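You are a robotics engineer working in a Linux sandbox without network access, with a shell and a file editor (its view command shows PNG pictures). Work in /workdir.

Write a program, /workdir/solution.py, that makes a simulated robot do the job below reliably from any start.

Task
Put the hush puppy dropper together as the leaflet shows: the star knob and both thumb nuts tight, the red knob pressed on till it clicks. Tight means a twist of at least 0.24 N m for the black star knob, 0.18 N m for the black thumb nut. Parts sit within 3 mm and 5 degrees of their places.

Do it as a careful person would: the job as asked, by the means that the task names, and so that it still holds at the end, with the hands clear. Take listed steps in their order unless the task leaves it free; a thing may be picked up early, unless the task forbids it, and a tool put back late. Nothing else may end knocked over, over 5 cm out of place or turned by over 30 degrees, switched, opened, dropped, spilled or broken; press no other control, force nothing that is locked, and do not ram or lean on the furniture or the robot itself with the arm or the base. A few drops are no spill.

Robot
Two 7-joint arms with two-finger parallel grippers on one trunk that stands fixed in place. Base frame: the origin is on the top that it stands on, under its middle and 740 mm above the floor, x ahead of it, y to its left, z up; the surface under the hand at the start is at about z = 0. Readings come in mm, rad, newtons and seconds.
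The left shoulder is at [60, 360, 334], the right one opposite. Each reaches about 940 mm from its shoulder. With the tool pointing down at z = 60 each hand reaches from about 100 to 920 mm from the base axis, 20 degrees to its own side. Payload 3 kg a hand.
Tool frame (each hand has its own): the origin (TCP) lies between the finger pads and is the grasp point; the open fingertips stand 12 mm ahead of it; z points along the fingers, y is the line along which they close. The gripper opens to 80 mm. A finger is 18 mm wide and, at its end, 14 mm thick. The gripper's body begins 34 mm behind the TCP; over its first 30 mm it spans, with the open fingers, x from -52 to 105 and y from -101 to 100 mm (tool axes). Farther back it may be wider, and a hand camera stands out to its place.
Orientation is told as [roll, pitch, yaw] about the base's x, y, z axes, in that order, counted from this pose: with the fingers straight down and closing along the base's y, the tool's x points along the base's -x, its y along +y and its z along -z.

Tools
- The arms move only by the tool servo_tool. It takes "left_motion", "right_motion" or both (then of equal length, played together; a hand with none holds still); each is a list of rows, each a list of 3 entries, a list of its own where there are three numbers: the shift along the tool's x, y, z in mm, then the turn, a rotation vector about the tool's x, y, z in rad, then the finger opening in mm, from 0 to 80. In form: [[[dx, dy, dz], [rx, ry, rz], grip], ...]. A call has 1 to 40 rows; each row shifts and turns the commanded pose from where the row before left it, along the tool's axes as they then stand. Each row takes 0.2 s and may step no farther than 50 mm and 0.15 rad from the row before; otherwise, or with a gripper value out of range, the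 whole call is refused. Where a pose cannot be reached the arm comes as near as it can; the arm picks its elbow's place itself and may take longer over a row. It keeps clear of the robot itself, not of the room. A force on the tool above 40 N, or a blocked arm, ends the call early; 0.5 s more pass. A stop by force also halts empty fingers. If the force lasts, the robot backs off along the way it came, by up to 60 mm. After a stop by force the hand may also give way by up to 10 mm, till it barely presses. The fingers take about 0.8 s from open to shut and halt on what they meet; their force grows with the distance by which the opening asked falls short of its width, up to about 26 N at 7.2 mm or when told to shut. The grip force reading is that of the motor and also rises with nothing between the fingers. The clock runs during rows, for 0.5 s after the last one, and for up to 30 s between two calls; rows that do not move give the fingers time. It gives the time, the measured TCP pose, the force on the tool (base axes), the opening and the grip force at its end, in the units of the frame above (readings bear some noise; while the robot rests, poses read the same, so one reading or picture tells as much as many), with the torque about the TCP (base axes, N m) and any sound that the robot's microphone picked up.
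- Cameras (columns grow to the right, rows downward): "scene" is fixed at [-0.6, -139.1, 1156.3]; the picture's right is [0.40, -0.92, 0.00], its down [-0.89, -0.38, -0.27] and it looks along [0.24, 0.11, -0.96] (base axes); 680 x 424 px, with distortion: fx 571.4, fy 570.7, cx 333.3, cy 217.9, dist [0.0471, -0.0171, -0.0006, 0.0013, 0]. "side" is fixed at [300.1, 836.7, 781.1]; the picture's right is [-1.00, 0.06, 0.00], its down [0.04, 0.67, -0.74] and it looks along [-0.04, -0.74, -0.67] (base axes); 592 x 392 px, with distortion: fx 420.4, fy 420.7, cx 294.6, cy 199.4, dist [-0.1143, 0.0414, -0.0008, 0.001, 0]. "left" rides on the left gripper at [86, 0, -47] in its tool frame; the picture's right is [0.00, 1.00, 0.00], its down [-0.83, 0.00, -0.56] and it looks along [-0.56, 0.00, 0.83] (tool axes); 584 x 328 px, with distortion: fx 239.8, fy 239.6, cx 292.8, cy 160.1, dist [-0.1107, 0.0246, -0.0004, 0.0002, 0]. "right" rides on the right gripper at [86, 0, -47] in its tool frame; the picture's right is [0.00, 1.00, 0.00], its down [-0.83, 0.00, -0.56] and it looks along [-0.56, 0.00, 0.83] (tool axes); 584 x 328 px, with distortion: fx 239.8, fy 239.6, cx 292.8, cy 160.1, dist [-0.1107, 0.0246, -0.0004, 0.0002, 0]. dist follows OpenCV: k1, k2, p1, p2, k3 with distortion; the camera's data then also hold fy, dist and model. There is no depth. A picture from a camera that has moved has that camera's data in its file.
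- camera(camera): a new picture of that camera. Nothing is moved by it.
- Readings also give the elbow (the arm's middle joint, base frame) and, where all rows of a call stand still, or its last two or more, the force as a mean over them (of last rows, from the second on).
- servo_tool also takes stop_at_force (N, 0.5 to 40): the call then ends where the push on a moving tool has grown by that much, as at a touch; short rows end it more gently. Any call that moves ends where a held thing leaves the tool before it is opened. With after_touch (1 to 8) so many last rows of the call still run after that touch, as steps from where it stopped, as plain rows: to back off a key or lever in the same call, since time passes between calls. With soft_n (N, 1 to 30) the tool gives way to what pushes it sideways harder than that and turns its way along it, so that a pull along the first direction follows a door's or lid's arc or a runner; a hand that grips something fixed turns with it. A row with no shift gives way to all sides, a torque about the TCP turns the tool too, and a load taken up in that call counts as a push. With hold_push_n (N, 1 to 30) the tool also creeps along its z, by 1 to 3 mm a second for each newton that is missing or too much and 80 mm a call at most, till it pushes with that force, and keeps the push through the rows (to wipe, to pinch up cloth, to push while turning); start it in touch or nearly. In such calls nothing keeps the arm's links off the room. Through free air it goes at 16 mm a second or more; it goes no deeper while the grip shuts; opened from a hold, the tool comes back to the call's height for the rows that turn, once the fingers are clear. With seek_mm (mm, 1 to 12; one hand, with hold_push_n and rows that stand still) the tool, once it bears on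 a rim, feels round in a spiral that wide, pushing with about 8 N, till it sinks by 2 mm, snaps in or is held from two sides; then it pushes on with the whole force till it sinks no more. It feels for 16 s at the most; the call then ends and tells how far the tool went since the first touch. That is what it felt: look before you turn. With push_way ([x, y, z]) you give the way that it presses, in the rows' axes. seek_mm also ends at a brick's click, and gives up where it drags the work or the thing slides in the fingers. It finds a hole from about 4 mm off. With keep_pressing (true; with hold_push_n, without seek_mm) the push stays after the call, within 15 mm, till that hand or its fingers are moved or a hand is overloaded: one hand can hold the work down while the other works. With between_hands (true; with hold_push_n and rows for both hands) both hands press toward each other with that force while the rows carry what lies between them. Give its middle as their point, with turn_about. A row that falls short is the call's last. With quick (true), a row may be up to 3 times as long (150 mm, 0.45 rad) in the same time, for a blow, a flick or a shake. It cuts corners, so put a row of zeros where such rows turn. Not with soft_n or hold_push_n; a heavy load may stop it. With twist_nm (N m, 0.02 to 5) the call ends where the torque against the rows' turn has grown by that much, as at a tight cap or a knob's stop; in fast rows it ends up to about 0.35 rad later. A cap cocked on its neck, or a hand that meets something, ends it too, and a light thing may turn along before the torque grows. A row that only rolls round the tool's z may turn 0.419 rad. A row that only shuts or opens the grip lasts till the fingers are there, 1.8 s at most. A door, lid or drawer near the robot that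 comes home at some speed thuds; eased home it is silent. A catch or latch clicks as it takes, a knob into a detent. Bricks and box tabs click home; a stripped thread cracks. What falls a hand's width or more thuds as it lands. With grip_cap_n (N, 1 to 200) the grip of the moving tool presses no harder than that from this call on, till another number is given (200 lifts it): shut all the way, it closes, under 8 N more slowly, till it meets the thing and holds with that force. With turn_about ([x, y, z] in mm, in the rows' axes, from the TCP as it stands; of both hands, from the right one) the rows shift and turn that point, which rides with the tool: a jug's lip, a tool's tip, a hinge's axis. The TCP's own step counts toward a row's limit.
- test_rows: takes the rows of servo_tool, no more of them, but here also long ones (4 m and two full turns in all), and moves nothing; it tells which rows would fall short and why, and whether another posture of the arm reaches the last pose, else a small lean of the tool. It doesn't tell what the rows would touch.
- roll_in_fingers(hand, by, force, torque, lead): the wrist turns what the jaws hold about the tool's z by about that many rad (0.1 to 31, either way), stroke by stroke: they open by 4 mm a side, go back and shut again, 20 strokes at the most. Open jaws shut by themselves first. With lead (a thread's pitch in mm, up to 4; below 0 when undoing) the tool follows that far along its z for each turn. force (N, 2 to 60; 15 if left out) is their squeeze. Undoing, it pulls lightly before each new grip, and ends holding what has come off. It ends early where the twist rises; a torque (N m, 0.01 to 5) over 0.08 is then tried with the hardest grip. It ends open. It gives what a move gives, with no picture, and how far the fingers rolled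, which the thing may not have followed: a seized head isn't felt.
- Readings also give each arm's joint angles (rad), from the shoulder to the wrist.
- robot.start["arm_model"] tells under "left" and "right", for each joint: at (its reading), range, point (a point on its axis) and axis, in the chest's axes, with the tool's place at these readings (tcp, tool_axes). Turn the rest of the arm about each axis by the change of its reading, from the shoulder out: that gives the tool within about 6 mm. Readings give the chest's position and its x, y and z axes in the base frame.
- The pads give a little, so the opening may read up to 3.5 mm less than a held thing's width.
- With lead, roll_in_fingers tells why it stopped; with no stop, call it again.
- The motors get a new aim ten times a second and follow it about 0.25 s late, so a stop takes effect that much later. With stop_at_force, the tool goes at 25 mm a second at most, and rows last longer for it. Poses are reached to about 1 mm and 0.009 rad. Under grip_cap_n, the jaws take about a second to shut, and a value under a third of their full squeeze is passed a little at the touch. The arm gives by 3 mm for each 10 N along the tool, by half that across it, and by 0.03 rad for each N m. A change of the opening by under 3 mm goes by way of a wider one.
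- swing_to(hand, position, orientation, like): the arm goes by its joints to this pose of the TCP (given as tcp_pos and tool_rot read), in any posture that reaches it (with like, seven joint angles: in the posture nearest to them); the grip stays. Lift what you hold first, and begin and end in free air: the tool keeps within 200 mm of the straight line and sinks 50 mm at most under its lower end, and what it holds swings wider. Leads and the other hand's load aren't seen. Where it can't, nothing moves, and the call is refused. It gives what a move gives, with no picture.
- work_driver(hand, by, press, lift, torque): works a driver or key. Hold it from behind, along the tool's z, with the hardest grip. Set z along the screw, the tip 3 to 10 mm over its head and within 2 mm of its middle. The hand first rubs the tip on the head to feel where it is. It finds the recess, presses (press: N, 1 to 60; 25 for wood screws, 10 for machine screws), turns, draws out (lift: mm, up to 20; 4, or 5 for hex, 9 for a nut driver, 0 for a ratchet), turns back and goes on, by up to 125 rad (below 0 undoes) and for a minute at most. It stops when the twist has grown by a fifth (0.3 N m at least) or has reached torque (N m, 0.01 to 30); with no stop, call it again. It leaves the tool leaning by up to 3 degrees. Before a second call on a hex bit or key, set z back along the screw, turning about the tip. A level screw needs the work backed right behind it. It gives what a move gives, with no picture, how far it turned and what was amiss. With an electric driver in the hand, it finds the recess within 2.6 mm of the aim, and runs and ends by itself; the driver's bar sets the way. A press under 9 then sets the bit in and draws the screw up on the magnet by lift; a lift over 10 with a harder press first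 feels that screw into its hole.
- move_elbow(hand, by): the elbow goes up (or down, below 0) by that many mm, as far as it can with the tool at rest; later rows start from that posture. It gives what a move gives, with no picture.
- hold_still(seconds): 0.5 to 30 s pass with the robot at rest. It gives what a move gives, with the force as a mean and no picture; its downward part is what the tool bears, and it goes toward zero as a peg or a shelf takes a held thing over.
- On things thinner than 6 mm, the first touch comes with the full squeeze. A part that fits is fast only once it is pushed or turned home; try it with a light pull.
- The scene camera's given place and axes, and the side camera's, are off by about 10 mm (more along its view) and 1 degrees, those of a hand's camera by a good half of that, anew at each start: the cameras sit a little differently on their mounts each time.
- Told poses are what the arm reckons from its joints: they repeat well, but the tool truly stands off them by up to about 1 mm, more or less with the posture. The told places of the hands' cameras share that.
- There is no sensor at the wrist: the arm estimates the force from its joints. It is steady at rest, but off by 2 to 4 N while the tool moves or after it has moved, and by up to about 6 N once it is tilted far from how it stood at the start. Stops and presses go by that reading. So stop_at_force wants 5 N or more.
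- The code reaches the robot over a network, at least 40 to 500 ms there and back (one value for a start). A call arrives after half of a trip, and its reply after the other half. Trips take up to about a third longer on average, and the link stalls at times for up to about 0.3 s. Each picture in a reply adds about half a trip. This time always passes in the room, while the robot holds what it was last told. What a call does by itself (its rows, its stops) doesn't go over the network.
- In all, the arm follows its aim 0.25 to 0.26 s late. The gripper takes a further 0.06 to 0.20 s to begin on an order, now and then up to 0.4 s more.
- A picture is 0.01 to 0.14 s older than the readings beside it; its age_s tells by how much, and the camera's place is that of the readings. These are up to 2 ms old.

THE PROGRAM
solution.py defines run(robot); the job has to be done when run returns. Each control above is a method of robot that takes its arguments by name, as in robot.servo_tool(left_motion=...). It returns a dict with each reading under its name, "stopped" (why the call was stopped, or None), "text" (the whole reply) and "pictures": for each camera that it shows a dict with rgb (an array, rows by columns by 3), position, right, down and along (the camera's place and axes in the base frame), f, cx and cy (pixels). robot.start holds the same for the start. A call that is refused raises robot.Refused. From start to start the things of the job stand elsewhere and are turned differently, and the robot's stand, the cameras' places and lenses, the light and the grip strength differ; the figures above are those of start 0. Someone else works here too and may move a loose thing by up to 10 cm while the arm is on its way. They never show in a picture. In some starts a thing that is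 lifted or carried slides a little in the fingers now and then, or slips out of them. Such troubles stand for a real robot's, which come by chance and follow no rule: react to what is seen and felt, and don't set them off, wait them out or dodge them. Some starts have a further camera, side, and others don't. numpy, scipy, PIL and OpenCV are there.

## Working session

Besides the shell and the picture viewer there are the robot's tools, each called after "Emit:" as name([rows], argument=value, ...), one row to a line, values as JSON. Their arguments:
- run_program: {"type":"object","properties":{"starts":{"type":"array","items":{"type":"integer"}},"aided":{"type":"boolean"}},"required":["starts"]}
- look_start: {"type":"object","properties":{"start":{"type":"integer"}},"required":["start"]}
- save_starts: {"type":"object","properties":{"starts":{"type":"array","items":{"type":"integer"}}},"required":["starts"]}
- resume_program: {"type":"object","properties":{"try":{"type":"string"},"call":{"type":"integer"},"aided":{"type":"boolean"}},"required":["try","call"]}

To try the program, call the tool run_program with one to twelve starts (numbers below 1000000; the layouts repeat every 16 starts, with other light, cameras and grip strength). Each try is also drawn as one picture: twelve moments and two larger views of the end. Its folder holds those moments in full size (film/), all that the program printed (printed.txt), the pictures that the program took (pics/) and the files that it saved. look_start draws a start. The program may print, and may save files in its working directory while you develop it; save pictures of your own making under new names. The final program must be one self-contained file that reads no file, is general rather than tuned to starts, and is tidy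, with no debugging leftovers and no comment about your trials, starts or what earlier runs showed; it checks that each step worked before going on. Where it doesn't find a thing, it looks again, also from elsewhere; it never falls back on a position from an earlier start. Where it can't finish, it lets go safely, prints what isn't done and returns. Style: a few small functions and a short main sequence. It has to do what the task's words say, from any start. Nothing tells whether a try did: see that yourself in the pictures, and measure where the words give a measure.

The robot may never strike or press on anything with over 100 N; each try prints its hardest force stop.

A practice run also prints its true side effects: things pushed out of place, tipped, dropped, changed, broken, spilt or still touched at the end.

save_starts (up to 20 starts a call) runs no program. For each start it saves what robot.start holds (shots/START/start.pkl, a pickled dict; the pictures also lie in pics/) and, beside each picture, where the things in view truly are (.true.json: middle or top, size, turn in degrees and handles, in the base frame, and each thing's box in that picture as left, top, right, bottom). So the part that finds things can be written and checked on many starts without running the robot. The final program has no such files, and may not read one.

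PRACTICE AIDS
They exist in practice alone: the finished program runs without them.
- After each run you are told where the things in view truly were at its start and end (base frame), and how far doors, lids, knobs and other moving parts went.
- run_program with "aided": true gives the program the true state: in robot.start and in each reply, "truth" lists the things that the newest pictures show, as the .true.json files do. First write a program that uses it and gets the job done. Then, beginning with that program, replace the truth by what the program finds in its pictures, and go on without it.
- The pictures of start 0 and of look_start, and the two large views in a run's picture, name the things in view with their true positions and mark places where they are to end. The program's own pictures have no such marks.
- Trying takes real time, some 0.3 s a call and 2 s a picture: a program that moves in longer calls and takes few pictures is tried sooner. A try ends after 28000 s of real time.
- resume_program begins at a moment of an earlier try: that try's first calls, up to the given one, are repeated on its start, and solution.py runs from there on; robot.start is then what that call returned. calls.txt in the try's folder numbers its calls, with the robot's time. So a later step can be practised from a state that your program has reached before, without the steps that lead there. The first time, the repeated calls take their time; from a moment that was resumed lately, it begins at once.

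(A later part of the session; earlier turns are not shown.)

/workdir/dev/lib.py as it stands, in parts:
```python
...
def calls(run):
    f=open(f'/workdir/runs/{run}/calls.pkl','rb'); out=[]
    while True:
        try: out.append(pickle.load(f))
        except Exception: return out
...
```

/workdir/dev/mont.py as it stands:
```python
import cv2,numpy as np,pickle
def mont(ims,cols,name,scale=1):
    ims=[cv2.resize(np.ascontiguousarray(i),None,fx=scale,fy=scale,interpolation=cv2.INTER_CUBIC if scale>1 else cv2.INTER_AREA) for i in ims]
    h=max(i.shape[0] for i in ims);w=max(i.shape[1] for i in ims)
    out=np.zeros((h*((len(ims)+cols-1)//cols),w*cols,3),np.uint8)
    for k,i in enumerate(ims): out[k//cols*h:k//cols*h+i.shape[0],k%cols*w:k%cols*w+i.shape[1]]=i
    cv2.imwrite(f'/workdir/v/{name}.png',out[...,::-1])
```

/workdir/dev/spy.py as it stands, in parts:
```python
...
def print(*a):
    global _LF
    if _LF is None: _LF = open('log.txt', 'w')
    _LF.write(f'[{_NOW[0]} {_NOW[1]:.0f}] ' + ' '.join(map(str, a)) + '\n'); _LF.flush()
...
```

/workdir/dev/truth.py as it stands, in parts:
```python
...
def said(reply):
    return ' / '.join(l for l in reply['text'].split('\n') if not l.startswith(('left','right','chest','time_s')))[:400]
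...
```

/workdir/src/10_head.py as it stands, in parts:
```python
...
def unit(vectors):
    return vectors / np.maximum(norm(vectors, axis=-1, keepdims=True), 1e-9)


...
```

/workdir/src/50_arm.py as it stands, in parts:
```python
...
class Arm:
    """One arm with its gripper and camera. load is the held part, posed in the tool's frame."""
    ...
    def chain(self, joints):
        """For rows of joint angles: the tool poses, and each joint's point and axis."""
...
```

```bash
cd /workdir && sed -n '/===== 4/,$p' runs/017_start10/log.txt | grep -v -e 'at grasp' -e assembly | cut -c1-200
```

```text
[270 493] ===== 4 ring
[270 493] choose ring right total 0.4 direct fitter right 0.1 tilt 0 world 0 [19.  0. 14.]
[285 513] seen ring 0.74 [ 0.22 -0.46  0.04] at [359.7 -30.1  15.6] lean 0.0 | err [-0.3 -0.1 -0.9] tilt 0
[285 513] hop [ 30.28 -44.95  -7.56] 0.672313874841062
[289 519] STOP servo_tool stopped in row 4 (right hand): the force on the tool changed by as much as was asked; the commanded pose now lies on the row's line, as far along as t
[290 521] gripped 8.6 28.0 [-3.  -0.7 -1.9]
[293 527] choose ring right total 0.4 direct fitter right 0.1 tilt 0 world 1 [19.  0. 14.]
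[307 541] seen ring 0.85 [ 0.73 -0.33  0.5 ] at [390.5 -76.5   8. ] lean 0.0 | err [ 0.5 -0.5 -0.5] tilt 0
[312 549] gripped 8.6 28.3 [ 0.4  0.6 -2. ]
[315 551] load loose [-0.4  -0.12 -0.25] [-0.1  -0.97 -0.  ] 0.73 -> 0.86 at [390.7 -76.1  57.8] lean 1.0 | err [-1.2  0.9 -0.7] tilt 0
[329 564] load loose [-0.27 -0.07  0.13] [-0.01 -0.29  0.  ] 0.87 -> 0.88 at [319.1 209.  165.4] lean 0.1 | err [-0.9  1.  -1.1] tilt 1
[329 564]   bearer [0.07 0.1  0.02] [-0. -0. -0.] 0.54 at [319.3 209.1  69.4] lean 0.0 | err [-0.7  0.1 -0.6] tilt 0
[331 567] hover [-0.18 -0.02 -0.38] [-1.8 -0.8 -2.4]
[334 570] felt [ 0.02  0.28 13.42] [-1.5 -0.4  1.8]
[347 582]   bearer [-0.19  0.05 -0.  ] [-0. -0. -0.] 0.74 at [318.7 208.6  70.3] lean 0.0 | err [-0.3 -0.4  0.3] tilt 0
[347 582] seated ring [-0.05 -2.71  7.65] 0.32 at [317.  210.7 120. ] lean 0.0 | err [-1.   1.7  7.5] tilt 0
[347 582] ===== 5 hopper
[347 582] choose hopper right total 1.3 direct fitter right 0.0 tilt 15 world 15 [ 0. 50. 68.]
[362 597] seen hopper 0.62 [ 0.32  0.64 -0.92] at [345.8 438.5   7.8] lean 0.0 | err [-0.2  0.5 -0.7] tilt 0
[367 605] gripped 4.0 28.0 [-1.6 -1.  -1.8]
[370 608] load loose [-1.17  0.15  0.2 ] [0.82 0.57 0.14] 0.30 -> 0.41 at [346.9 438.5  57.2] lean 1.1 | err [-0.3  0.5 -0.3] tilt 0
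[384 621] load loose [-0.87  0.06 -0.02] [ 0.26 -0.88  0.14] 0.40 -> 0.45 at [318.7 209.2 173.2] lean 0.8 | err [-0.8  1.6  0.7] tilt 0
[384 621]   bearer [ 0.09  0.09 -0.01] [ 0.   -0.   -0.02] 0.63 at [318.8 209.2  88. ] lean 0.0 | err [ 0.3 -0.  -0. ] tilt 0
[386 624] hover [-0.25  0.31 -0.69] [-2.9  1.2 -3.4]
[389 628] STOP servo_tool stopped in row 10 (right hand): the force on the tool changed by as much as was asked; the commanded pose now lies on the row's line, as far along as 
[389 628] felt [ 0.25 -0.49  0.01] [-2.4 -0.1 -1.1]
[402 640]   bearer [-0.09  0.09  0.01] [-0.    0.   -0.04] 0.67 at [319.3 208.9  87.3] lean 0.0 | err [ 0.8 -0.2 -0.7] tilt 0
[402 640] seated hopper [-1.13 -0.42 -0.73] 0.61 at [318.9 210.1 115.5] lean 0.0 | err [-0.1  1.1 -1. ] tilt 0
[402 640] ===== 6 plunger
[402 640] choose plunger right total 0.7 direct fitter right 0.1 tilt 0 world 0 [  0.   0. 104.]
[416 656] seen plunger 0.57 [ 0.61  0.35 -0.45] at [445.3  50.    8.1] lean 0.0 | err [ 0.3 -0.   0.1] tilt 0
[421 664] gripped 11.5 28.4 [ 0.   1.3 -1.8]
[424 667] load loose [ 0.08 -0.01 -1.24] [-0.22 -2.46 -0.01] 0.50 -> 0.54 at [446.3  49.   59.4] lean 2.5 | err [-0.5  0.   1.3] tilt 0
[438 682] load loose [ 0.23 -0.12  0.06] [0.25 0.52 0.01] 0.58 -> 0.60 at [320.9 210.6 225.5] lean 0.6 | err [1.3 0.6 1.5] tilt 3
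[438 682]   bearer [ 0.15 -0.31  0.  ] [ 0.    0.   -0.06] 0.55 at [318.5 209.6 115.2] lean 0.0 | err [-0.5  0.6 -1.3] tilt 0
[440 686] hover [-0.32  0.42  0.15] [-0.9 -1.2 -2.1]
[443 691] STOP servo_tool stopped in row 12 (right hand): the force on the tool changed by as much as was asked; the commanded pose now lies on the row's line, as far along as 
[443 691] felt [-0.12  0.32  0.65] [-0.7  0.7  0.8]
[456 702]   bearer [0.06 0.06 0.01] [0.   0.   0.05] 0.63 at [319.4 209.9 115.6] lean 0.0 | err [-0.6 -0.1 -0.9] tilt 0
[456 702] seated plunger [-0.26 -0.44 -1.8 ] 0.40 at [318.9 210.2 103.8] lean 0.0 | err [-0.1  0.2 -0.2] tilt 0
[456 702] ===== 7 spring
[456 702] choose spring right total 1.5 direct fitter right 1.3 tilt 0 world 0 [ 0.  0. 32.]
[470 720] seen spring 0.58 [ 0.67 -0.32 -1.2 ] at [252.3  26.    6.9] lean 0.0 | err [ 0.3  0.  -0.9] tilt 0
[475 728] gripped 18.7 28.0 [ 0.4  2.4 -1.8]
[478 731] load loose [-0.19 -0.01  0.38] [ 0.09 -2.89  0.  ] 0.55 -> 0.64 at [252.8  26.8  56.9] lean 2.9 | err [ 0.3  1.1 -2. ] tilt 0
[492 744] load loose [ 1.71  0.01 -1.43] [ 0.01 -5.1  -0.  ] 0.77 -> 0.72 at [319.4 210.4 273.4] lean 4.9 | err [ 0.4 -0.6  0.5] tilt 0
[492 744]   bearer [0.09 0.1  0.01] [ 0.34 -0.03 -0.  ] 0.59 at [319.3 210.9 104.2] lean 0.3 | err [0.3 0.5 0.2] tilt 0
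[494 747] hover [-0.27 -0.27  0.47] [-1.6  1.3 -1.8]
[497 754] felt [-0.31 -0.51  4.07] [-1.3  1.4 -1. ]
[510 766]   bearer [ 0.46 -0.4  -0.03] [-0.36 -0.49  0.  ] 0.57 at [320.2 210.1 104. ] lean 0.5 | err [ 0.6  0.1 -0. ] tilt 0
[510 766] seated spring [-1.75 -2.48 -0.88] 0.69 at [317.3 212.  163.1] lean 4.5 | err [-0.9  1.  -0.8] tilt 0
[510 766] ===== 8 bridge
[510 766] choose bridge right total 1.3 direct fitter right 0.8 tilt 0 world 0 [ 0.  0. 13.]
[524 780] seen bridge 0.77 [0.15 0.44 0.42] at [310.  -34.6  15.5] lean 0.0 | err [ 0.   0.4 -0.5] tilt 0
[529 788] gripped 23.8 28.1 [-1.5  0.8 -1.9]
[532 791] load loose [ 0.33 -0.03 -0.13] [-0.   -0.14  0.02] 0.69 -> 0.73 at [309.3 -35.   65.8] lean 0.1 | err [ 0.3  0.  -0.2] tilt 0
[546 804] load loose [-0.02  0.   -0.08] [ 0.    0.06 -0.  ] 0.63 -> 0.63 at [320.7 210.2 274.8] lean 0.2 | err [-0.3  0.2 -0.2] tilt 0
[546 804]   bearer [0.08 0.12 0.03] [-0.    0.    0.08] 0.39 at [320.  210.1 115.8] lean 0.0 | err [-0.   0.1 -0.7] tilt 0
[548 807] hover [ 0.23 -0.32  0.14] [ 1.2  0.7 -3.1]
[551 813] STOP servo_tool stopped in row 20 (right hand): the force on the tool changed by as much as was asked; the commanded pose now lies on the row's line, as far along as 
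[551 813] felt [ 0.13 -0.02  0.54] [-0.7  0.   0. ]
[564 825]   bearer [0.15 0.03 0.02] [0.  0.  0.1] 0.67 at [319.9 210.4 115.6] lean 0.0 | err [-0.1  0.4 -0.9] tilt 0
[564 825] seated bridge [0.27 0.12 0.26] 0.70 at [320.  210.1 195.9] lean 0.0 | err [ 0.   0.1 -1.1] tilt 0
[564 825] ===== 9 thumb nut
[564 825] choose thumb nut left total 0.8 direct fitter right 0.2 tilt 0 world 0 [ 0.  0. 14.]
[579 845] seen thumb nut 0.81 [-0.66  0.14  0.49] at [ 260.4 -131.9    7.7] lean 0.0 | err [-0.6  0.1 -0.3] tilt 0
[584 853] gripped 26.6 27.4 [1.  0.3 0.3]
[587 856] load loose [-1.54  0.02  0.53] [-0.04  0.68  0.  ] 0.54 -> 0.83 at [ 258.6 -131.8   56.9] lean 0.7 | err [-2.5  0.1 -1.1] tilt 1
[601 869] load loose [-1.23 -0.05  0.65] [ 0.01  0.93 -0.  ] 0.69 -> 0.78 at [316.7 139.2 258. ] lean 0.9 | err [-0.2 -1.9 -1. ] tilt 0
[601 869]   bearer [ 0.1  -0.19  0.05] [-0.    0.    0.04] 0.69 at [319.7 210.1 116.3] lean 0.0 | err [-0.3  0.1 -0.2] tilt 0
[603 872] hover [ 0.17 -0.45  0.75] [ 1.3 -0.3  1. ]
[606 875] STOP servo_tool stopped in row 9 (left hand): the force on the tool changed by as much as was asked; the commanded pose now lies on the row's line, as far along as th
[606 875] felt [ 0.67 -0.35  5.75] [0.3 0.  1.5]
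[607 893] MOVED valve spring [318. 211. 184.] -> [319. 208. 180.] tilt 2 hand 82
[607 893] sought [ 0.37 -2.25  2.95] [ 2.4 -6.6 10.1] the left tool went since the first touch: [-0.5, -2.2, -2.8] / head pan, tilt: [0.19, 1.162]
[608 956] rolled [-2.13  0.55 -1.45] [0.5 0.5 1. ] head pan, tilt: [0.19, 1.162] / fingers rolled: 18.85 / strokes: 7
[609 1018] MOVED valve spring [319. 208. 180.] -> [320. 213. 180.] tilt 0 hand 80
[609 1018] rolled [-2.73  3.35  0.15] [ 0.4 -0.4 -0.1] head pan, tilt: [0.19, 1.162] / fingers rolled: 12.584 / strokes: 7
[610 1060] STOP roll_in_fingers the grip shut on nothing
[610 1060] MOVED white nozzle [320. 209.  98.] -> [320. 217.  98.] tilt 1 hand 143
[610 1060] MOVED red sealing ring [318. 209. 114.] -> [320. 217. 115.] tilt 2 hand 129
[610 1060] MOVED batter hopper [320. 208. 169.] -> [312. 221. 171.] tilt 10 hand 94
[610 1060] MOVED valve plunger [318. 210. 168.] -> [312. 220. 169.] tilt 8 hand 94
[610 1060] MOVED valve spring [320. 213. 180.] -> [309. 222. 181.] tilt 8 hand 90
[610 1060] MOVED teal bridge [320. 210. 202.] -> [307. 224. 204.] tilt 10 hand 85
[610 1060] rolled [ 1.57 -0.25 -0.75] [ 2.   0.4 -0.1] head pan, tilt: [0.19, 1.162] / fingers rolled: 5.934 / strokes: 3 / stopped: the grip shut on nothing
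[611 1062] MOVED valve spring [309. 222. 181.] -> [314. 219. 181.] tilt 5 hand 87
[611 1062] MOVED teal bridge [307. 224. 204.] -> [312. 222. 204.] tilt 6 hand 83
[612 1064] MOVED batter hopper [312. 221. 171.] -> [319. 216. 168.] tilt 0 hand 151
[612 1064] MOVED valve plunger [312. 220. 169.] -> [320. 216. 168.] tilt 0 hand 151
[612 1064] MOVED valve spring [314. 219. 181.] -> [319. 216. 180.] tilt 0 hand 141
[612 1064] MOVED teal bridge [312. 222. 204.] -> [319. 217. 202.] tilt 0 hand 123
[612 1064] MOVED black thumb nut [303. 153. 218.] -> [311. 148. 214.] tilt 0 hand 86
[623 1072]   bearer [-0.01 -0.05 -0.  ] [ 0.    0.   -0.01] 0.32 at [320.1 214.7 116. ] lean 0.0 | err [ 1.1 -1.3 -0.5] tilt 0
[623 1072] seated thumb nut [5.55 2.3  1.83] 0.22 at [316.8 139.2 207.8] lean 0.0 | err [ 5.8 -8.8  0.8] tilt 0
[623 1072] ===== 10 thumb nut
[623 1072] choose thumb nut right total 6.0 STAGED fitter right 0.3 tilt 15 world 15 [ 0.  2. 16.]
[638 1095] seen thumb nut 0.83 [ 0.31  0.32 -0.07] at [310.   80.3   7.4] lean 0.0 | err [ 0.   0.3 -0.6] tilt 0
[643 1103] gripped 25.6 28.4 [-1.2 -0.9 -0.8]
[646 1106] load loose [-1.57 -0.04  0.26] [-0.01  0.59  0.  ] 0.30 -> 0.75 at [310.6  81.9  56.9] lean 0.6 | err [-0.4  2.  -1.1] tilt 0
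[646 1106] put down [1.59] [395.  15.   8.] 0.0
[650 1109] load loose [-1.25 -0.02  0.62] [-0.02  0.01  0.  ] 0.63 -> 0.69 at [395.   17.2  57.9] lean 0.2 | err [ 0.   2.2 -1.1] tilt 0
[652 1112] STOP servo_tool stopped in row 7 (right hand): the force on the tool changed by as much as was asked; the commanded pose now lies on the row's line, as far along as t
[654 1116] choose thumb nut right total 0.5 direct fitter right 0.3 tilt 0 world 0 [ 0.  0. 14.]
[667 1126] seen thumb nut 0.85 [ 0.06 -0.58 -0.58] at [395.6  14.4   6.9] lean 0.0 | err [-0.4  0.4 -1.1] tilt 0
[672 1134] gripped 25.6 28.2 [-1.1  3.  -0.3]
[675 1137] load loose [-1.53  0.03 -0.2 ] [ 0.03  0.49 -0.  ] 0.08 -> 0.73 at [396.1  16.   56.6] lean 0.9 | err [ 0.1  2.1 -1.4] tilt 1
[676 1140] MOVED black thumb nut [395.  14. 336.] -> [311. 148. 214.] tilt 0 hand 203
[677 1142] MOVED black thumb nut [326. 285. 335.] -> [311. 148. 214.] tilt 0 hand 188
[678 1143] MOVED black thumb nut [327. 284. 267.] -> [311. 148. 214.] tilt 0 hand 149
[680 1145] MOVED black thumb nut [335. 240. 281.] -> [311. 148. 214.] tilt 0 hand 120
[681 1146] MOVED black thumb nut [336. 240. 281.] -> [311. 148. 214.] tilt 0 hand 120
[684 1147] MOVED black thumb nut [318. 328. 281.] -> [311. 148. 214.] tilt 0 hand 195
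[685 1148] MOVED black thumb nut [318. 328. 281.] -> [311. 148. 214.] tilt 0 hand 194
[687 1150] MOVED black thumb nut [327. 284. 267.] -> [311. 148. 214.] tilt 0 hand 149
[688 1151] MOVED black thumb nut [327. 284. 267.] -> [311. 148. 214.] tilt 0 hand 149
[689 1151] load loose [-0.86  0.02  0.16] [ 0.03  0.14 -0.  ] 0.53 -> 0.69 at [325.3 283.3 258.5] lean 0.2 | err [-1.7 -0.7 -1.5] tilt 2
[689 1151]   bearer [-0.33 -0.34  0.06] [ 0.   -0.    0.03] 0.57 at [318.8 216.3 116. ] lean 0.0 | err [-0.2  0.3 -0.5] tilt 0
[690 1153] MOVED black thumb nut [328. 286. 241.] -> [311. 148. 214.] tilt 0 hand 143
[691 1154] MOVED black thumb nut [328. 286. 233.] -> [311. 148. 214.] tilt 0 hand 142
[691 1154] hover [0.35 0.27 0.22] [-1.6  0.8 -2.2]
[692 1155] MOVED black thumb nut [328. 286. 233.] -> [311. 148. 214.] tilt 0 hand 142
[694 1158] STOP servo_tool stopped in row 9 (right hand): the force on the tool changed by as much as was asked; the commanded pose now lies on the row's line, as far along as t
[694 1158] MOVED black thumb nut [328. 287. 219.] -> [312. 150. 215.] tilt 1 hand 138
[694 1158] felt [0.05 0.97 5.02] [-1.1  1.2 -0.9]
[695 1175] MOVED white nozzle [320. 217.  98.] -> [319. 212.  98.] tilt 0 hand 145
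[695 1175] MOVED red sealing ring [320. 217. 115.] -> [319. 212. 115.] tilt 3 hand 131
[695 1175] MOVED black thumb nut [328. 288. 215.] -> [317. 151. 221.] tilt 5 hand 138
[695 1175] sought [0.65 2.57 0.72] [-0.8  0.3  5.6] the right tool went since the first touch: [0.5, 1.1, -4.0] / head pan, tilt: [0.19, 1.162]
[696 1204] STOP roll_in_fingers the grip shut on nothing
[696 1204] MOVED hopper arm [366. 212. 112.] -> [368. 206. 110.] tilt 0 hand 143
[696 1204] MOVED white nozzle [319. 212.  98.] -> [319. 205.  98.] tilt 0 hand 148
[696 1204] MOVED red sealing ring [319. 212. 115.] -> [319. 205. 114.] tilt 0 hand 136
[696 1204] MOVED batter hopper [319. 216. 168.] -> [317. 203. 169.] tilt 3 hand 102
[696 1204] MOVED valve plunger [320. 216. 168.] -> [318. 203. 168.] tilt 2 hand 102
[696 1204] MOVED valve spring [319. 216. 180.] -> [317. 202. 180.] tilt 2 hand 98
[696 1204] MOVED teal bridge [319. 217. 202.] -> [316. 201. 203.] tilt 3 hand 92
[696 1204] MOVED black thumb nut [314. 270. 223.] -> [318. 132. 212.] tilt 3 hand 160
[696 1204] rolled [ 1.65  4.97 -1.98] [ 0.5  1.7 -0.7] head pan, tilt: [0.19, 1.162] / fingers rolled: 1.745 / strokes: 3 / stopped: the grip shut on nothing
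[697 1206] MOVED black thumb nut [316. 274. 220.] -> [321. 136. 214.] tilt 0 hand 155
[698 1208] MOVED black thumb nut [321. 136. 214.] -> [316. 274. 220.] tilt 0 hand 81
[698 1208] MOVED black thumb nut [316. 274. 220.] -> [321. 136. 214.] tilt 0 hand 176
[700 1209] MOVED black thumb nut [321. 136. 214.] -> [316. 274. 220.] tilt 0 hand 109
[700 1209] MOVED black thumb nut [316. 274. 220.] -> [321. 136. 214.] tilt 0 hand 170
[701 1210] MOVED black thumb nut [321. 136. 214.] -> [316. 274. 220.] tilt 0 hand 109
[701 1210] MOVED black thumb nut [316. 274. 220.] -> [321. 136. 214.] tilt 0 hand 170
[704 1212] MOVED black thumb nut [321. 136. 214.] -> [316. 274. 220.] tilt 0 hand 106
[704 1212] MOVED black thumb nut [316. 274. 220.] -> [321. 136. 214.] tilt 0 hand 209
[705 1213] MOVED black thumb nut [321. 136. 214.] -> [316. 274. 220.] tilt 0 hand 107
[705 1213] MOVED black thumb nut [316. 274. 220.] -> [321. 136. 214.] tilt 0 hand 209
[707 1214] MOVED black thumb nut [321. 136. 214.] -> [316. 274. 220.] tilt 0 hand 82
[707 1214] MOVED black thumb nut [316. 274. 220.] -> [321. 136. 214.] tilt 0 hand 177
[708 1215] MOVED black thumb nut [321. 136. 214.] -> [316. 274. 220.] tilt 0 hand 81
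[708 1215] MOVED black thumb nut [316. 274. 220.] -> [321. 136. 214.] tilt 0 hand 177
[709 1215]   bearer [-0.03 -0.09  0.01] [ 0. -0.  0.] 0.24 at [318.7 208.5 113.8] lean 0.0 | err [-0.3  3.5 -2.7] tilt 0
[709 1215] seated thumb nut [-8.28  2.41 -6.32] 0.16 at [323.2 286.7 197.5] lean 0.0 | err [  7.2  12.7 -15.5] tilt 0
[709 1215] ===== 11 red knob
[709 1215] choose red knob right total 1.1 direct fitter right 0.1 tilt 0 world 0 [ 0.  0. 22.]
[710 1219] MOVED black thumb nut [321. 136. 214.] -> [316. 274. 220.] tilt 0 hand 121
[710 1219] MOVED black thumb nut [316. 274. 220.] -> [321. 136. 214.] tilt 0 hand 199
[711 1225] MOVED black thumb nut [321. 136. 214.] -> [316. 274. 220.] tilt 0 hand 423
[711 1225] MOVED black thumb nut [316. 274. 220.] -> [321. 136. 214.] tilt 0 hand 399
[712 1227] MOVED black thumb nut [321. 136. 214.] -> [316. 274. 220.] tilt 0 hand 423
[712 1227] MOVED black thumb nut [316. 274. 220.] -> [321. 136. 214.] tilt 0 hand 395
[714 1228] MOVED black thumb nut [321. 136. 214.] -> [316. 274. 220.] tilt 0 hand 423
[714 1228] MOVED black thumb nut [316. 274. 220.] -> [321. 136. 214.] tilt 0 hand 387
[715 1230] MOVED black thumb nut [321. 136. 214.] -> [316. 274. 220.] tilt 0 hand 423
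[715 1230] MOVED black thumb nut [316. 274. 220.] -> [321. 136. 214.] tilt 0 hand 388
[718 1231] MOVED black thumb nut [321. 136. 214.] -> [316. 274. 220.] tilt 0 hand 423
[718 1231] MOVED black thumb nut [316. 274. 220.] -> [321. 136. 214.] tilt 0 hand 449
[719 1232] MOVED black thumb nut [321. 136. 214.] -> [316. 274. 220.] tilt 0 hand 422
[719 1232] MOVED black thumb nut [316. 274. 220.] -> [321. 136. 214.] tilt 0 hand 449
[721 1233] MOVED black thumb nut [321. 136. 214.] -> [316. 274. 220.] tilt 0 hand 423
[721 1233] MOVED black thumb nut [316. 274. 220.] -> [321. 136. 214.] tilt 0 hand 394
[722 1234] MOVED black thumb nut [321. 136. 214.] -> [316. 274. 220.] tilt 0 hand 423
[722 1234] MOVED black thumb nut [316. 274. 220.] -> [321. 136. 214.] tilt 0 hand 395
[723 1234] seen red knob 0.78 [ 0.09 -0.08 -1.  ] at [ 378.2 -238.6   -0.7] lean 0.0 | err [ 0.2 -0.6 -1.1] tilt 0
[725 1236] MOVED black thumb nut [321. 136. 214.] -> [316. 274. 220.] tilt 0 hand 423
[725 1236] MOVED black thumb nut [316. 274. 220.] -> [321. 136. 214.] tilt 0 hand 410
[726 1240] MOVED black thumb nut [321. 136. 214.] -> [316. 274. 220.] tilt 0 hand 423
[726 1240] MOVED black thumb nut [316. 274. 220.] -> [321. 136. 214.] tilt 0 hand 421
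[727 1241] MOVED black thumb nut [321. 136. 214.] -> [316. 274. 220.] tilt 0 hand 423
[727 1241] MOVED black thumb nut [316. 274. 220.] -> [321. 136. 214.] tilt 0 hand 426
[728 1242] MOVED black thumb nut [321. 136. 214.] -> [316. 274. 220.] tilt 0 hand 423
[728 1242] MOVED black thumb nut [316. 274. 220.] -> [321. 136. 214.] tilt 0 hand 426
[728 1242] gripped 31.3 27.8 [-1.1  1.4 -2. ]
[729 1244] MOVED black thumb nut [321. 136. 214.] -> [316. 274. 220.] tilt 0 hand 423
[729 1244] MOVED black thumb nut [316. 274. 220.] -> [321. 136. 214.] tilt 0 hand 405
[730 1245] MOVED black thumb nut [321. 136. 214.] -> [316. 274. 220.] tilt 0 hand 423
[730 1245] MOVED black thumb nut [316. 274. 220.] -> [321. 136. 214.] tilt 0 hand 406
[731 1245] load loose [-2.01 -0.07  0.45] [ 0.06  7.45 -0.01] 0.50 -> 0.60 at [ 378.2 -238.1   48.9] lean 7.4 | err [ 0.8 -1.4 -1.7] tilt 0
[732 1248] MOVED black thumb nut [321. 136. 214.] -> [316. 274. 220.] tilt 0 hand 423
[732 1248] MOVED black thumb nut [316. 274. 220.] -> [321. 136. 214.] tilt 0 hand 400
[733 1253] MOVED black thumb nut [321. 136. 214.] -> [316. 274. 220.] tilt 0 hand 136
[733 1253] MOVED black thumb nut [316. 274. 220.] -> [321. 136. 214.] tilt 0 hand 145
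[734 1254] MOVED black thumb nut [321. 136. 214.] -> [316. 274. 220.] tilt 0 hand 98
[734 1254] MOVED black thumb nut [316. 274. 220.] -> [321. 136. 214.] tilt 0 hand 106
[736 1255] MOVED black thumb nut [321. 136. 214.] -> [316. 274. 220.] tilt 0 hand 137
[736 1255] MOVED black thumb nut [316. 274. 220.] -> [321. 136. 214.] tilt 0 hand 101
[737 1256] MOVED black thumb nut [321. 136. 214.] -> [316. 274. 220.] tilt 0 hand 136
[737 1256] MOVED black thumb nut [316. 274. 220.] -> [321. 136. 214.] tilt 0 hand 101
[740 1258] MOVED black thumb nut [321. 136. 214.] -> [316. 274. 220.] tilt 0 hand 94
[740 1258] MOVED black thumb nut [316. 274. 220.] -> [321. 136. 214.] tilt 0 hand 145
[741 1259] MOVED black thumb nut [321. 136. 214.] -> [316. 274. 220.] tilt 0 hand 94
[741 1259] MOVED black thumb nut [316. 274. 220.] -> [321. 136. 214.] tilt 0 hand 145
[743 1260] MOVED black thumb nut [321. 136. 214.] -> [316. 274. 220.] tilt 0 hand 97
[743 1260] MOVED black thumb nut [316. 274. 220.] -> [321. 136. 214.] tilt 0 hand 107
[744 1261] MOVED black thumb nut [321. 136. 214.] -> [316. 274. 220.] tilt 0 hand 97
[744 1261] MOVED black thumb nut [316. 274. 220.] -> [321. 136. 214.] tilt 0 hand 106
[745 1261] load loose [-0.47  0.01 -0.02] [-0.02  4.8   0.  ] 0.64 -> 0.71 at [319.  208.6 269.4] lean 5.2 | err [-2.3  1.7 -1. ] tilt 7
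[745 1261]   bearer [ 0.5  -1.5   0.01] [-0.    0.18 -0.  ] 0.56 at [318.6 204.9 102.9] lean 0.3 | err [-0.8 -0.1 -1.1] tilt 0
[746 1263] MOVED black thumb nut [321. 136. 214.] -> [316. 274. 220.] tilt 0 hand 85
[746 1263] MOVED black thumb nut [316. 274. 220.] -> [321. 136. 214.] tilt 0 hand 87
[747 1265] MOVED black thumb nut [321. 136. 214.] -> [316. 274. 220.] tilt 0 hand 80
[747 1265] MOVED black thumb nut [316. 274. 220.] -> [321. 136. 214.] tilt 0 hand 82
[747 1265] hover [-0.05 -0.08 -0.11] [-1.9  0.  -4. ]
[748 1266] MOVED black thumb nut [321. 136. 214.] -> [316. 274. 220.] tilt 0 hand 81
[748 1266] MOVED black thumb nut [316. 274. 220.] -> [321. 136. 214.] tilt 0 hand 82
[750 1268] felt [0.54 0.11 0.19] [-1.3 -0.4  4.8]
[751 1271] pressed [ 1.04  1.71 -0.51] [-4.  -1.6 23.8] head pan, tilt: [0.19, 1.162]
[753 1275] MOVED black thumb nut [321. 136. 214.] -> [317. 274. 220.] tilt 0 hand 115
[753 1275] MOVED black thumb nut [317. 274. 220.] -> [321. 136. 214.] tilt 0 hand 111
[755 1277] MOVED black thumb nut [321. 136. 214.] -> [317. 274. 220.] tilt 0 hand 157
[755 1277] MOVED black thumb nut [317. 274. 220.] -> [321. 136. 214.] tilt 0 hand 110
[756 1278] MOVED black thumb nut [321. 136. 214.] -> [317. 274. 220.] tilt 0 hand 157
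[756 1278] MOVED black thumb nut [317. 274. 220.] -> [321. 136. 214.] tilt 0 hand 111
[759 1280] MOVED black thumb nut [321. 136. 214.] -> [317. 274. 220.] tilt 0 hand 112
[759 1280] MOVED black thumb nut [317. 274. 220.] -> [321. 136. 214.] tilt 0 hand 152
[760 1281] MOVED black thumb nut [321. 136. 214.] -> [317. 274. 220.] tilt 0 hand 112
[760 1281] MOVED black thumb nut [317. 274. 220.] -> [321. 136. 214.] tilt 0 hand 152
[762 1283] MOVED black thumb nut [321. 136. 214.] -> [317. 274. 220.] tilt 0 hand 115
[762 1283] MOVED black thumb nut [317. 274. 220.] -> [321. 136. 214.] tilt 0 hand 111
[763 1284] MOVED black thumb nut [321. 136. 214.] -> [317. 274. 220.] tilt 0 hand 115
[763 1284] MOVED black thumb nut [317. 274. 220.] -> [321. 136. 214.] tilt 0 hand 111
[764 1284]   bearer [ 0.35  0.75 -0.  ] [ 0.32 -0.15 -0.  ] 0.55 at [319.4 205.1 104.4] lean 0.6 | err [-0.2 -0.2  0.4] tilt 0
[764 1284] seated red knob [-0.79  0.13  1.22] 0.69 at [318.5 205.3 221.6] lean 0.0 | err [-0.5  0.3  0.2] tilt 0
[764 1284] END wall 2830 cpu 62 MB 299
```

```bash
cd /workdir && for s in 2 3 12 0 6; do echo "--- $s"; grep -v '^  ' runs/017_start$s/log.txt | grep -v -e '^$' -e Traceback -e During -e Unbound | tail -5 | cut -c1-220; done
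```

```text
--- 2
[101 141] choose arm right total 0.6 direct fitter right 0.1 tilt 0 world 0 [ 0. 44. 14.]
[104 150] STOP swing_to stopped (right hand): the arm was blocked (hand on something outside); the commanded pose is now the measured one
[104 150] SETBACK with the arm: the right arm was stopped (stopped (right hand): the arm was blocked (hand on something outside); the commanded pose is now the measured one)
<run_path>.Setback: the right arm was stopped (stopped (right hand): the arm was blocked (hand on something outside); the commanded pose is now the measured one)
[104 150] END wall 265 cpu 17 MB 298
--- 3
[102 116] choose arm left total 6.8 direct fitter right 0.1 tilt 30 world 30 [ 0. 76. 15.]
[104 125] STOP swing_to stopped (right hand): the arm was blocked (forearm on something outside); the commanded pose is now the measured one
[104 125] SETBACK with the arm: the right arm was stopped (stopped (right hand): the arm was blocked (forearm on something outside); the commanded pose is now the measured one)
<run_path>.Setback: the right arm was stopped (stopped (right hand): the arm was blocked (forearm on something outside); the commanded pose is now the measured one)
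[104 125] END wall 230 cpu 12 MB 299
--- 12
[358 581] choose hopper right total 0.4 direct fitter left 0.1 tilt 0 world 0 [ 0. 50. 68.]
[361 590] STOP swing_to stopped (right hand): the arm was blocked (hand on something outside); the commanded pose is now the measured one
[361 590] SETBACK with the hopper: the right arm was stopped (stopped (right hand): the arm was blocked (hand on something outside); the commanded pose is now the measured one)
<run_path>.Setback: the right arm was stopped (stopped (right hand): the arm was blocked (hand on something outside); the commanded pose is now the measured one)
[361 590] END wall 1032 cpu 30 MB 299
--- 0
[345 578] choose hopper right total 0.7 direct fitter right 0.0 tilt 0 world 0 [ 0. 50. 68.]
[348 586] STOP swing_to stopped (right hand): the force on the tool passed its limit at 40 N (the readings are from after the stop); the commanded pose is now the measured on
[348 586] SETBACK with the hopper: the right arm was stopped (stopped (right hand): the force on the tool passed its limit at 40 N (the readings are from after the stop); the commanded pose is now the measured one)
<run_path>.Setback: the right arm was stopped (stopped (right hand): the force on the tool passed its limit at 40 N (the readings are from after the stop); the commanded pose is now the measured one)
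[348 586] END wall 1047 cpu 28 MB 298
--- 6
[742 1471] MOVED black thumb nut [341. 131. 214.] -> [359. 268. 214.] tilt 0 hand 435
[742 1471] MOVED black thumb nut [359. 268. 214.] -> [341. 131. 214.] tilt 0 hand 366
[742 1471] SETBACK with the red knob: the right arm was stopped (stopped (right hand): the arm was blocked; the commanded pose is now the measured one)
<run_path>.Setback: the right arm was stopped (stopped (right hand): the arm was blocked; the commanded pose is now the measured one)
[742 1471] END wall 3173 cpu 67 MB 299
```

View /workdir/runs/017_start10/film.png

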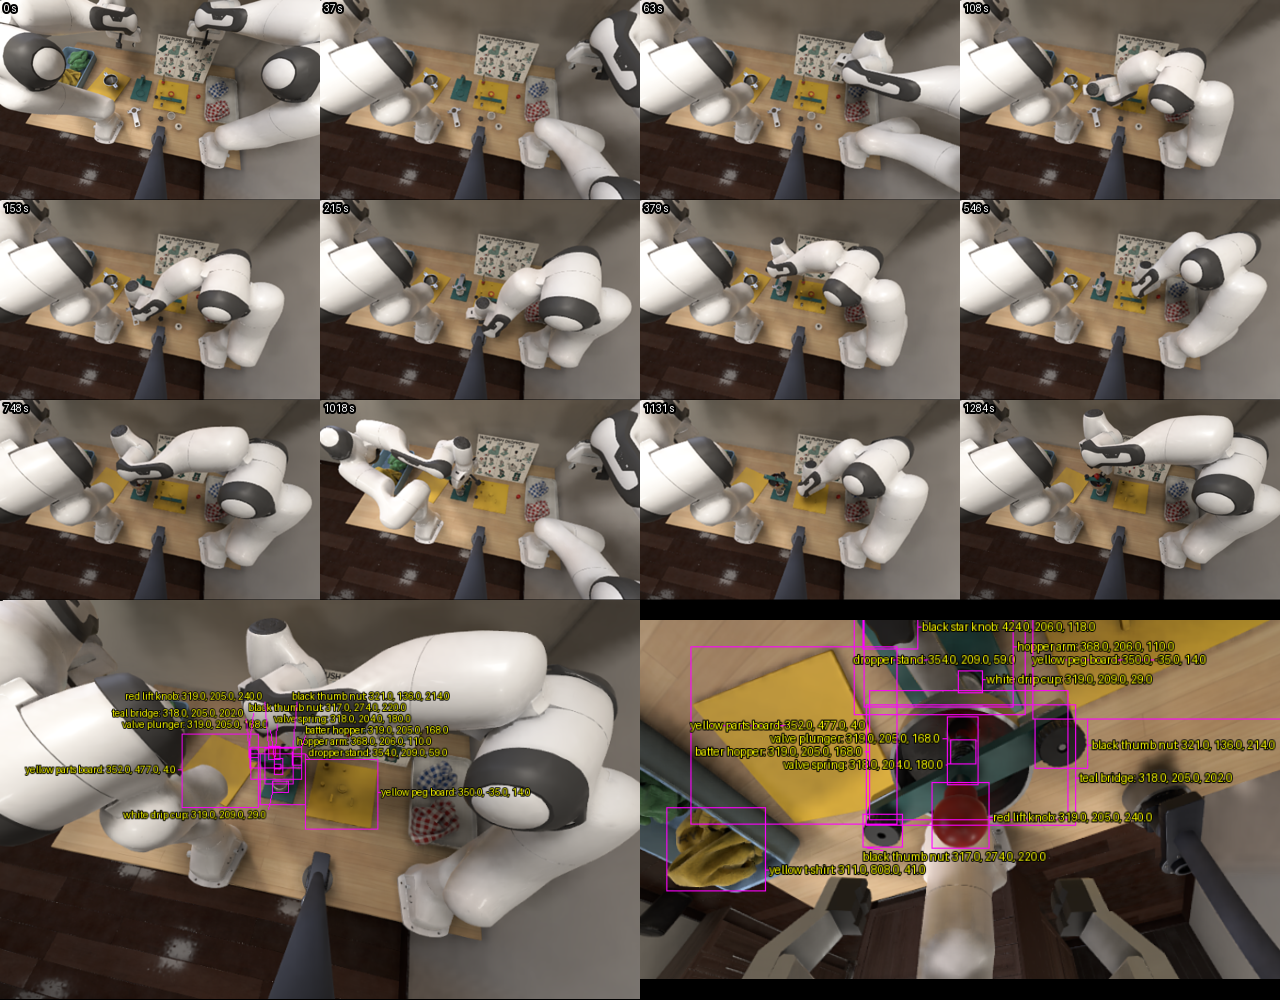

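```bash
cd /workdir && cat > dev/t16.py <<'EOF'
exec(open('/workdir/dev/lib.py').read())
for run in sys.argv[1:]:
    C=calls(run); st=C[0][2]
    for i,(n,k,r) in enumerate(C):
        if isinstance(r,dict) and r.get('stopped') and ('blocked' in r['stopped'] or '40 N' in r['stopped']):
            h='left' if 'left' in r['stopped'] else 'right'
            print(run,i,n,r['stopped'][:80]); print('   from',st[h+'_tcp_pos'],st[h+'_joint angles']); print('   at  ',r[h+'_tcp_pos'],r[h+'_joint angles'],'elbow',r[h+'_elbow'],r[h+'_tool_rot'])
            if n=='swing_to': print('   to  ',np.round(k['position']),np.round(k['like'],2))
        if isinstance(r,dict) and 'left_tcp_pos' in r: st=r
print(C[0][2]['arm_model']['right']['range'])
EOF
python3 dev/t16.py 017_start{2,3,12,0,6,5,8}
```

```text
017_start2 104 swing_to stopped (right hand): the arm was blocked (hand on something outside); the comma
   from [340.0, -385.1, 440.2] [-0.093, -0.901, 0.002, 2.55, 0.002, 1.491, -0.093]
   at   [401.0, -334.0, 467.0] [0.072, -0.684, 0.005, 2.356, -0.002, 1.471, -0.309] elbow [-76.1, -368.9, 631.1] [-0.004, 0.004, 0.384]
   to   [355. 351. 280.] [ 1.18  0.83  0.    0.95  0.    1.36 -1.74]
017_start3 104 swing_to stopped (right hand): the arm was blocked (forearm on something outside); the co
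   from [297.0, 199.9, 280.5] [2.436, 0.459, -1.241, 2.089, -0.171, 0.716, -1.751]
   at   [438.6, -241.3, 372.9] [0.637, -0.482, -0.344, 2.414, -0.026, 1.246, -0.609] elbow [14.1, -429.1, 650.1] [0.143, -0.026, 0.953]
   to   [ 340. -385.  440.] [-0.09 -0.9   0.    2.55  0.    1.49 -0.09]
017_start12 361 swing_to stopped (right hand): the arm was blocked (hand on something outside); the comma
   from [340.1, -385.0, 439.6] [-0.086, -0.901, 0.0, 2.55, -0.003, 1.491, -0.089]
   at   [400.7, -324.6, 451.8] [0.099, -0.688, 0.0, 2.398, 0.007, 1.431, 0.155] elbow [-76.1, -373.9, 630.9] [0.007, 0.002, -0.058]
   to   [394. 286. 280.] [ 1.09  0.62 -0.    1.31  0.    1.21  1.37]
017_start0 348 swing_to stopped (right hand): the force on the tool passed its limit at 40 N (the readin
   from [339.9, -384.7, 440.5] [-0.084, -0.901, -0.002, 2.55, -0.003, 1.492, -0.084]
   at   [372.8, -359.1, 455.6] [0.005, -0.782, 0.0, 2.445, -0.003, 1.485, -0.019] elbow [-103.9, -361.0, 616.0] [-0.003, 0.007, 0.025]
   to   [331. 347. 280.] [ 1.2   0.76 -0.    1.07  0.    1.31  0.86]
017_start6 303 servo_tool stopped in row 2 (right hand): the force on the tool passed its limit at 40 N (t
   from [377.1, -39.3, 32.4] [0.787, 0.389, 0.003, 2.524, 0.002, 0.232, -0.255]
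   at   [375.9, -39.9, 33.5] [0.789, 0.386, 0.003, 2.527, 0.002, 0.232, -0.253] elbow [196.9, -221.0, 595.9] [0.002, 0.003, 1.044]
017_start6 742 swing_to stopped (right hand): the arm was blocked; the commanded pose is now the measure
   from [357.5, 268.9, 341.5] [0.932, 0.483, 0.258, 1.386, -0.126, 1.292, -0.506]
   at   [484.7, -109.2, 449.7] [0.443, -0.204, 0.108, 1.991, -0.054, 1.375, -0.298] elbow [71.2, -345.0, 660.0] [-0.065, 0.043, 0.857]
   to   [ 340. -385.  440.] [-0.09 -0.9   0.    2.55  0.    1.49 -0.09]
017_start5 793 swing_to stopped (left hand): the arm was blocked (hand on something outside); the comman
   from [460.7, -282.2, 342.1] [0.503, 1.093, 1.299, 0.85, -1.038, 1.693, -0.19]
   at   [468.1, -238.8, 449.5] [0.611, 0.93, 1.121, 0.609, -0.859, 1.874, -0.222] elbow [243.1, 142.2, 494.0] [0.0, 0.011, -1.4]
   to   [356.   8. 341.] [ 0.87 -0.27  0.    2.34  0.01  1.06 -0.72]
017_start5 795 servo_tool stopped in row 1 (left hand): the arm was blocked; the commanded pose is now the
   from [468.1, -238.9, 449.5] [0.611, 0.93, 1.122, 0.609, -0.859, 1.874, -0.222]
   at   [468.6, -238.8, 449.5] [0.616, 0.934, 1.117, 0.597, -0.86, 1.88, -0.227] elbow [242.1, 140.0, 493.0] [0.0, 0.011, -1.4]
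017_start8 127 swing_to stopped (right hand): the force on the tool passed its limit at 40 N (the readin
   from [315.5, 274.6, 341.5] [0.859, 0.452, 0.415, 1.461, -0.187, 1.265, -1.642]
   at   [471.7, -111.5, 450.9] [0.384, -0.244, 0.187, 2.026, -0.082, 1.379, -0.857] elbow [56.2, -345.0, 660.1] [-0.063, 0.112, 1.433]
   to   [ 340. -385.  440.] [-0.09 -0.9  -0.    2.55  0.    1.49 -0.09]
017_start8 128 swing_to stopped (right hand): the arm was blocked; the commanded pose is now the measure
   from [471.7, -111.5, 450.9] [0.384, -0.244, 0.187, 2.026, -0.082, 1.379, -0.857]
   at   [469.9, -122.5, 451.0] [0.372, -0.26, 0.182, 2.042, -0.084, 1.388, -0.826] elbow [51.9, -347.1, 660.0] [-0.063, 0.117, 1.384]
   to   [ 340. -385.  440.] [-0.09 -0.9  -0.    2.55  0.    1.49 -0.09]
017_start8 129 swing_to stopped (right hand): the force on the tool passed its limit at 40 N (the readin
   from [469.9, -122.5, 451.0] [0.372, -0.26, 0.182, 2.042, -0.084, 1.388, -0.826]
   at   [461.4, -172.8, 450.7] [0.323, -0.344, 0.143, 2.121, -0.077, 1.41, -0.717] elbow [28.1, -358.0, 659.0] [-0.061, 0.119, 1.183]
   to   [ 340. -385.  440.] [-0.09 -0.9  -0.    2.55  0.    1.49 -0.09]
[[-2.86234, 2.86234], [-1.72788, 1.72788], [-2.86234, 2.86234], [0.10472, 3.03687], [-2.86234, 2.86234], [-0.57596, 3.12414], [-3.64774, 2.07694]]
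```

```bash
cd /workdir && cat > dev/t17.py <<'EOF'
exec(open('/workdir/dev/lib.py').read())
for run in sys.argv[1:]:
    C=calls(run); st=C[0][2]; A={h:Arm(None,h,st) for h in('left','right')}
    def lat(r,h):
        q=np.array(r[h+'_joint angles'])[None]; _,P,_=A[h].chain(q); P=P[0]; w=unit((P[5]-P[1])*(1,1,0)); return float(np.cross(w,P[3]-P[1])[2])
    big=[]; miny=0
    for i,(n,k,r) in enumerate(C):
        if isinstance(r,dict) and 'left_tcp_pos' in r:
            miny=min(miny,r['right_elbow'][1])
            for h in A:
                if n=='servo_tool' and abs(lat(r,h)-lat(st,h))>25: big.append(f"{i}{h[0]} {lat(st,h):.0f}->{lat(r,h):.0f} {np.round(st[h+'_tcp_pos'])}->{np.round(r[h+'_tcp_pos'])} q7 {st[h+'_joint angles'][6]:.1f}>{r[h+'_joint angles'][6]:.1f}")
            st=r
    print(run,'min elbow y',miny,len(big)); print('\n'.join('    '+b for b in big[:7]))
EOF
python3 dev/t17.py 017_start{3,10,6,8}; python3 - <<'EOF'
import pickle
exec(open('/workdir/dev/lib.py').read())
C=calls('017_start10'); t=0
from collections import Counter
T=Counter();N=Counter()
for n,k,r in C:
    if 'time_s' in r: T[n]+=r['time_s']-t; t=r['time_s']; N[n]+=1
print({n:(N[n],round(T[n])) for n in T})
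print([ (i,r.get('sound'),r.get('sounds')) for i,(n,k,r) in enumerate(C) if any('sound' in kk or 'heard' in kk for kk in r)][:20]); print(C[751][2]['text']); print(C[750][2].keys()); print(said(C[750][2]))
EOF
```

```text
017_start3 min elbow y -429.1 2
    19l 1->-56 [365. 509. 302.]->[399. 354. 303.] q7 -0.9>-1.1
    103r -9->111 [298. 200. 104.]->[297. 200. 280.] q7 -1.0>-1.8
017_start10 min elbow y -428.0 7
    19l 0->-56 [365. 509. 302.]->[399. 354. 303.] q7 -0.9>-1.1
    145r -4->-91 [319. 251.  97.]->[315. 262. 175.] q7 -3.4>-3.1
    357r -15->-41 [420. 353. 173.]->[336. 343. 171.] q7 0.3>0.6
    618l 156->214 [300.  96. 314.]->[334. 190. 314.] q7 -2.3>-2.4
    621l 213->182 [335. 190. 315.]->[317. 143. 301.] q7 -2.4>-2.3
    644r -41->-15 [311.  78.  24.]->[311.  78.  74.] q7 -1.2>-1.2
    654r -37->-10 [396.  12.  24.]->[396. -10. 101.] q7 -1.5>-1.4
017_start6 min elbow y -444.0 6
    2r 18->-43 [ 484. -203.  391.]->[ 340. -385.  440.] q7 0.3>-0.0
    4l -20->11 [489. 222. 401.]->[375. 481. 303.] q7 0.3>-0.2
    20l -0->-57 [365. 509. 303.]->[399. 354. 302.] q7 -0.9>-1.1
    31r -43->-8 [ 340. -385.  440.]->[ 376. -360.  303.] q7 -0.0>0.0
    650r 9->-26 [292. 114. 316.]->[387. 145. 316.] q7 -0.8>-0.8
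    682r -32->20 [186. 140.  92.]->[186. 141. 343.] q7 -1.2>-1.0
017_start8 min elbow y -429.1 17
    2r 6->-61 [ 516. -188.  368.]->[ 340. -385.  440.] q7 0.3>0.0
    20l -0->-57 [365. 509. 302.]->[399. 354. 302.] q7 -0.9>-1.1
    31r -59->-13 [ 340. -385.  440.]->[ 376. -360.  303.] q7 0.0>0.0
    110r -7->-35 [303. 216. 120.]->[329. 333. 120.] q7 -1.7>-1.6
    131r 17->-13 [ 461. -173.  451.]->[ 340. -385.  440.] q7 -0.7>-0.1
    139l 0->-57 [365. 509. 302.]->[398. 354. 302.] q7 -0.9>-1.1
    175r -6->-37 [318. 280. 102.]->[330. 339. 120.] q7 1.4>1.6
{'start': (1, 0), 'swing_to': (42, 146), 'servo_tool': (309, 598), 'hold_still': (154, 172), 'roll_in_fingers': (7, 368)}
[]
time_s: 1271.0
left_tcp_pos: [290.4, 659.9, 390.3]
left_tool_rot: [0.0, -0.004, 0.897]
left_ft_force: [1.5, -0.5, 0.9]
left_mean force: [1.7, -0.37, 0.93]
left_wrist_torque: [0.17, 0.11, -0.36]
left_gripper_width: 79.6
left_grasp_force: 0.1
left_joint angles: [-0.934, -0.567, 0.016, 2.471, 0.009, 1.234, -0.028]
left_elbow: [1.0, 279.0, 644.9]
right_tcp_pos: [320.2, 205.7, 241.0]
right_tool_rot: [-0.023, -0.113, 2.62]
right_ft_force: [-4.0, -1.6, 23.8]
right_mean force: [-3.91, -2.39, 22.56]
right_wrist_torque: [-0.03, -0.22, -0.22]
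right_gripper_width: 31.3
right_grasp_force: 28.0
right_joint angles: [1.044, 0.304, 0.077, 1.918, 0.113, 0.894, -1.573]
right_elbow: [141.0, -206.9, 611.1]
right joints allow a turn about the tool's z of: [3.84, -2.793]
chest position: [-0.1, -0.1, 334.1]
chest axes: [[1.0, 0.0, 0.0003], [0.0, 1.0, 0.0002], [-0.0003, -0.0002, 1.0]]
head pan, tilt: [0.19, 1.162]
dict_keys(['stopped', 'text', 'time_s', 'left_tcp_pos', 'left_tool_rot', 'left_ft_force', 'left_wrist_torque', 'left_gripper_width', 'left_grasp_force', 'left_joint angles', 'left_elbow', 'right_tcp_pos', 'right_tool_rot', 'right_ft_force', 'right_wrist_torque', 'right_gripper_width', 'right_grasp_force', 'right_joint angles', 'right_elbow', "right joints allow a turn about the tool's z of", 'chest position', 'chest axes', 'head pan, tilt', 'truth', 'pictures'])
head pan, tilt: [0.19, 1.162]
```

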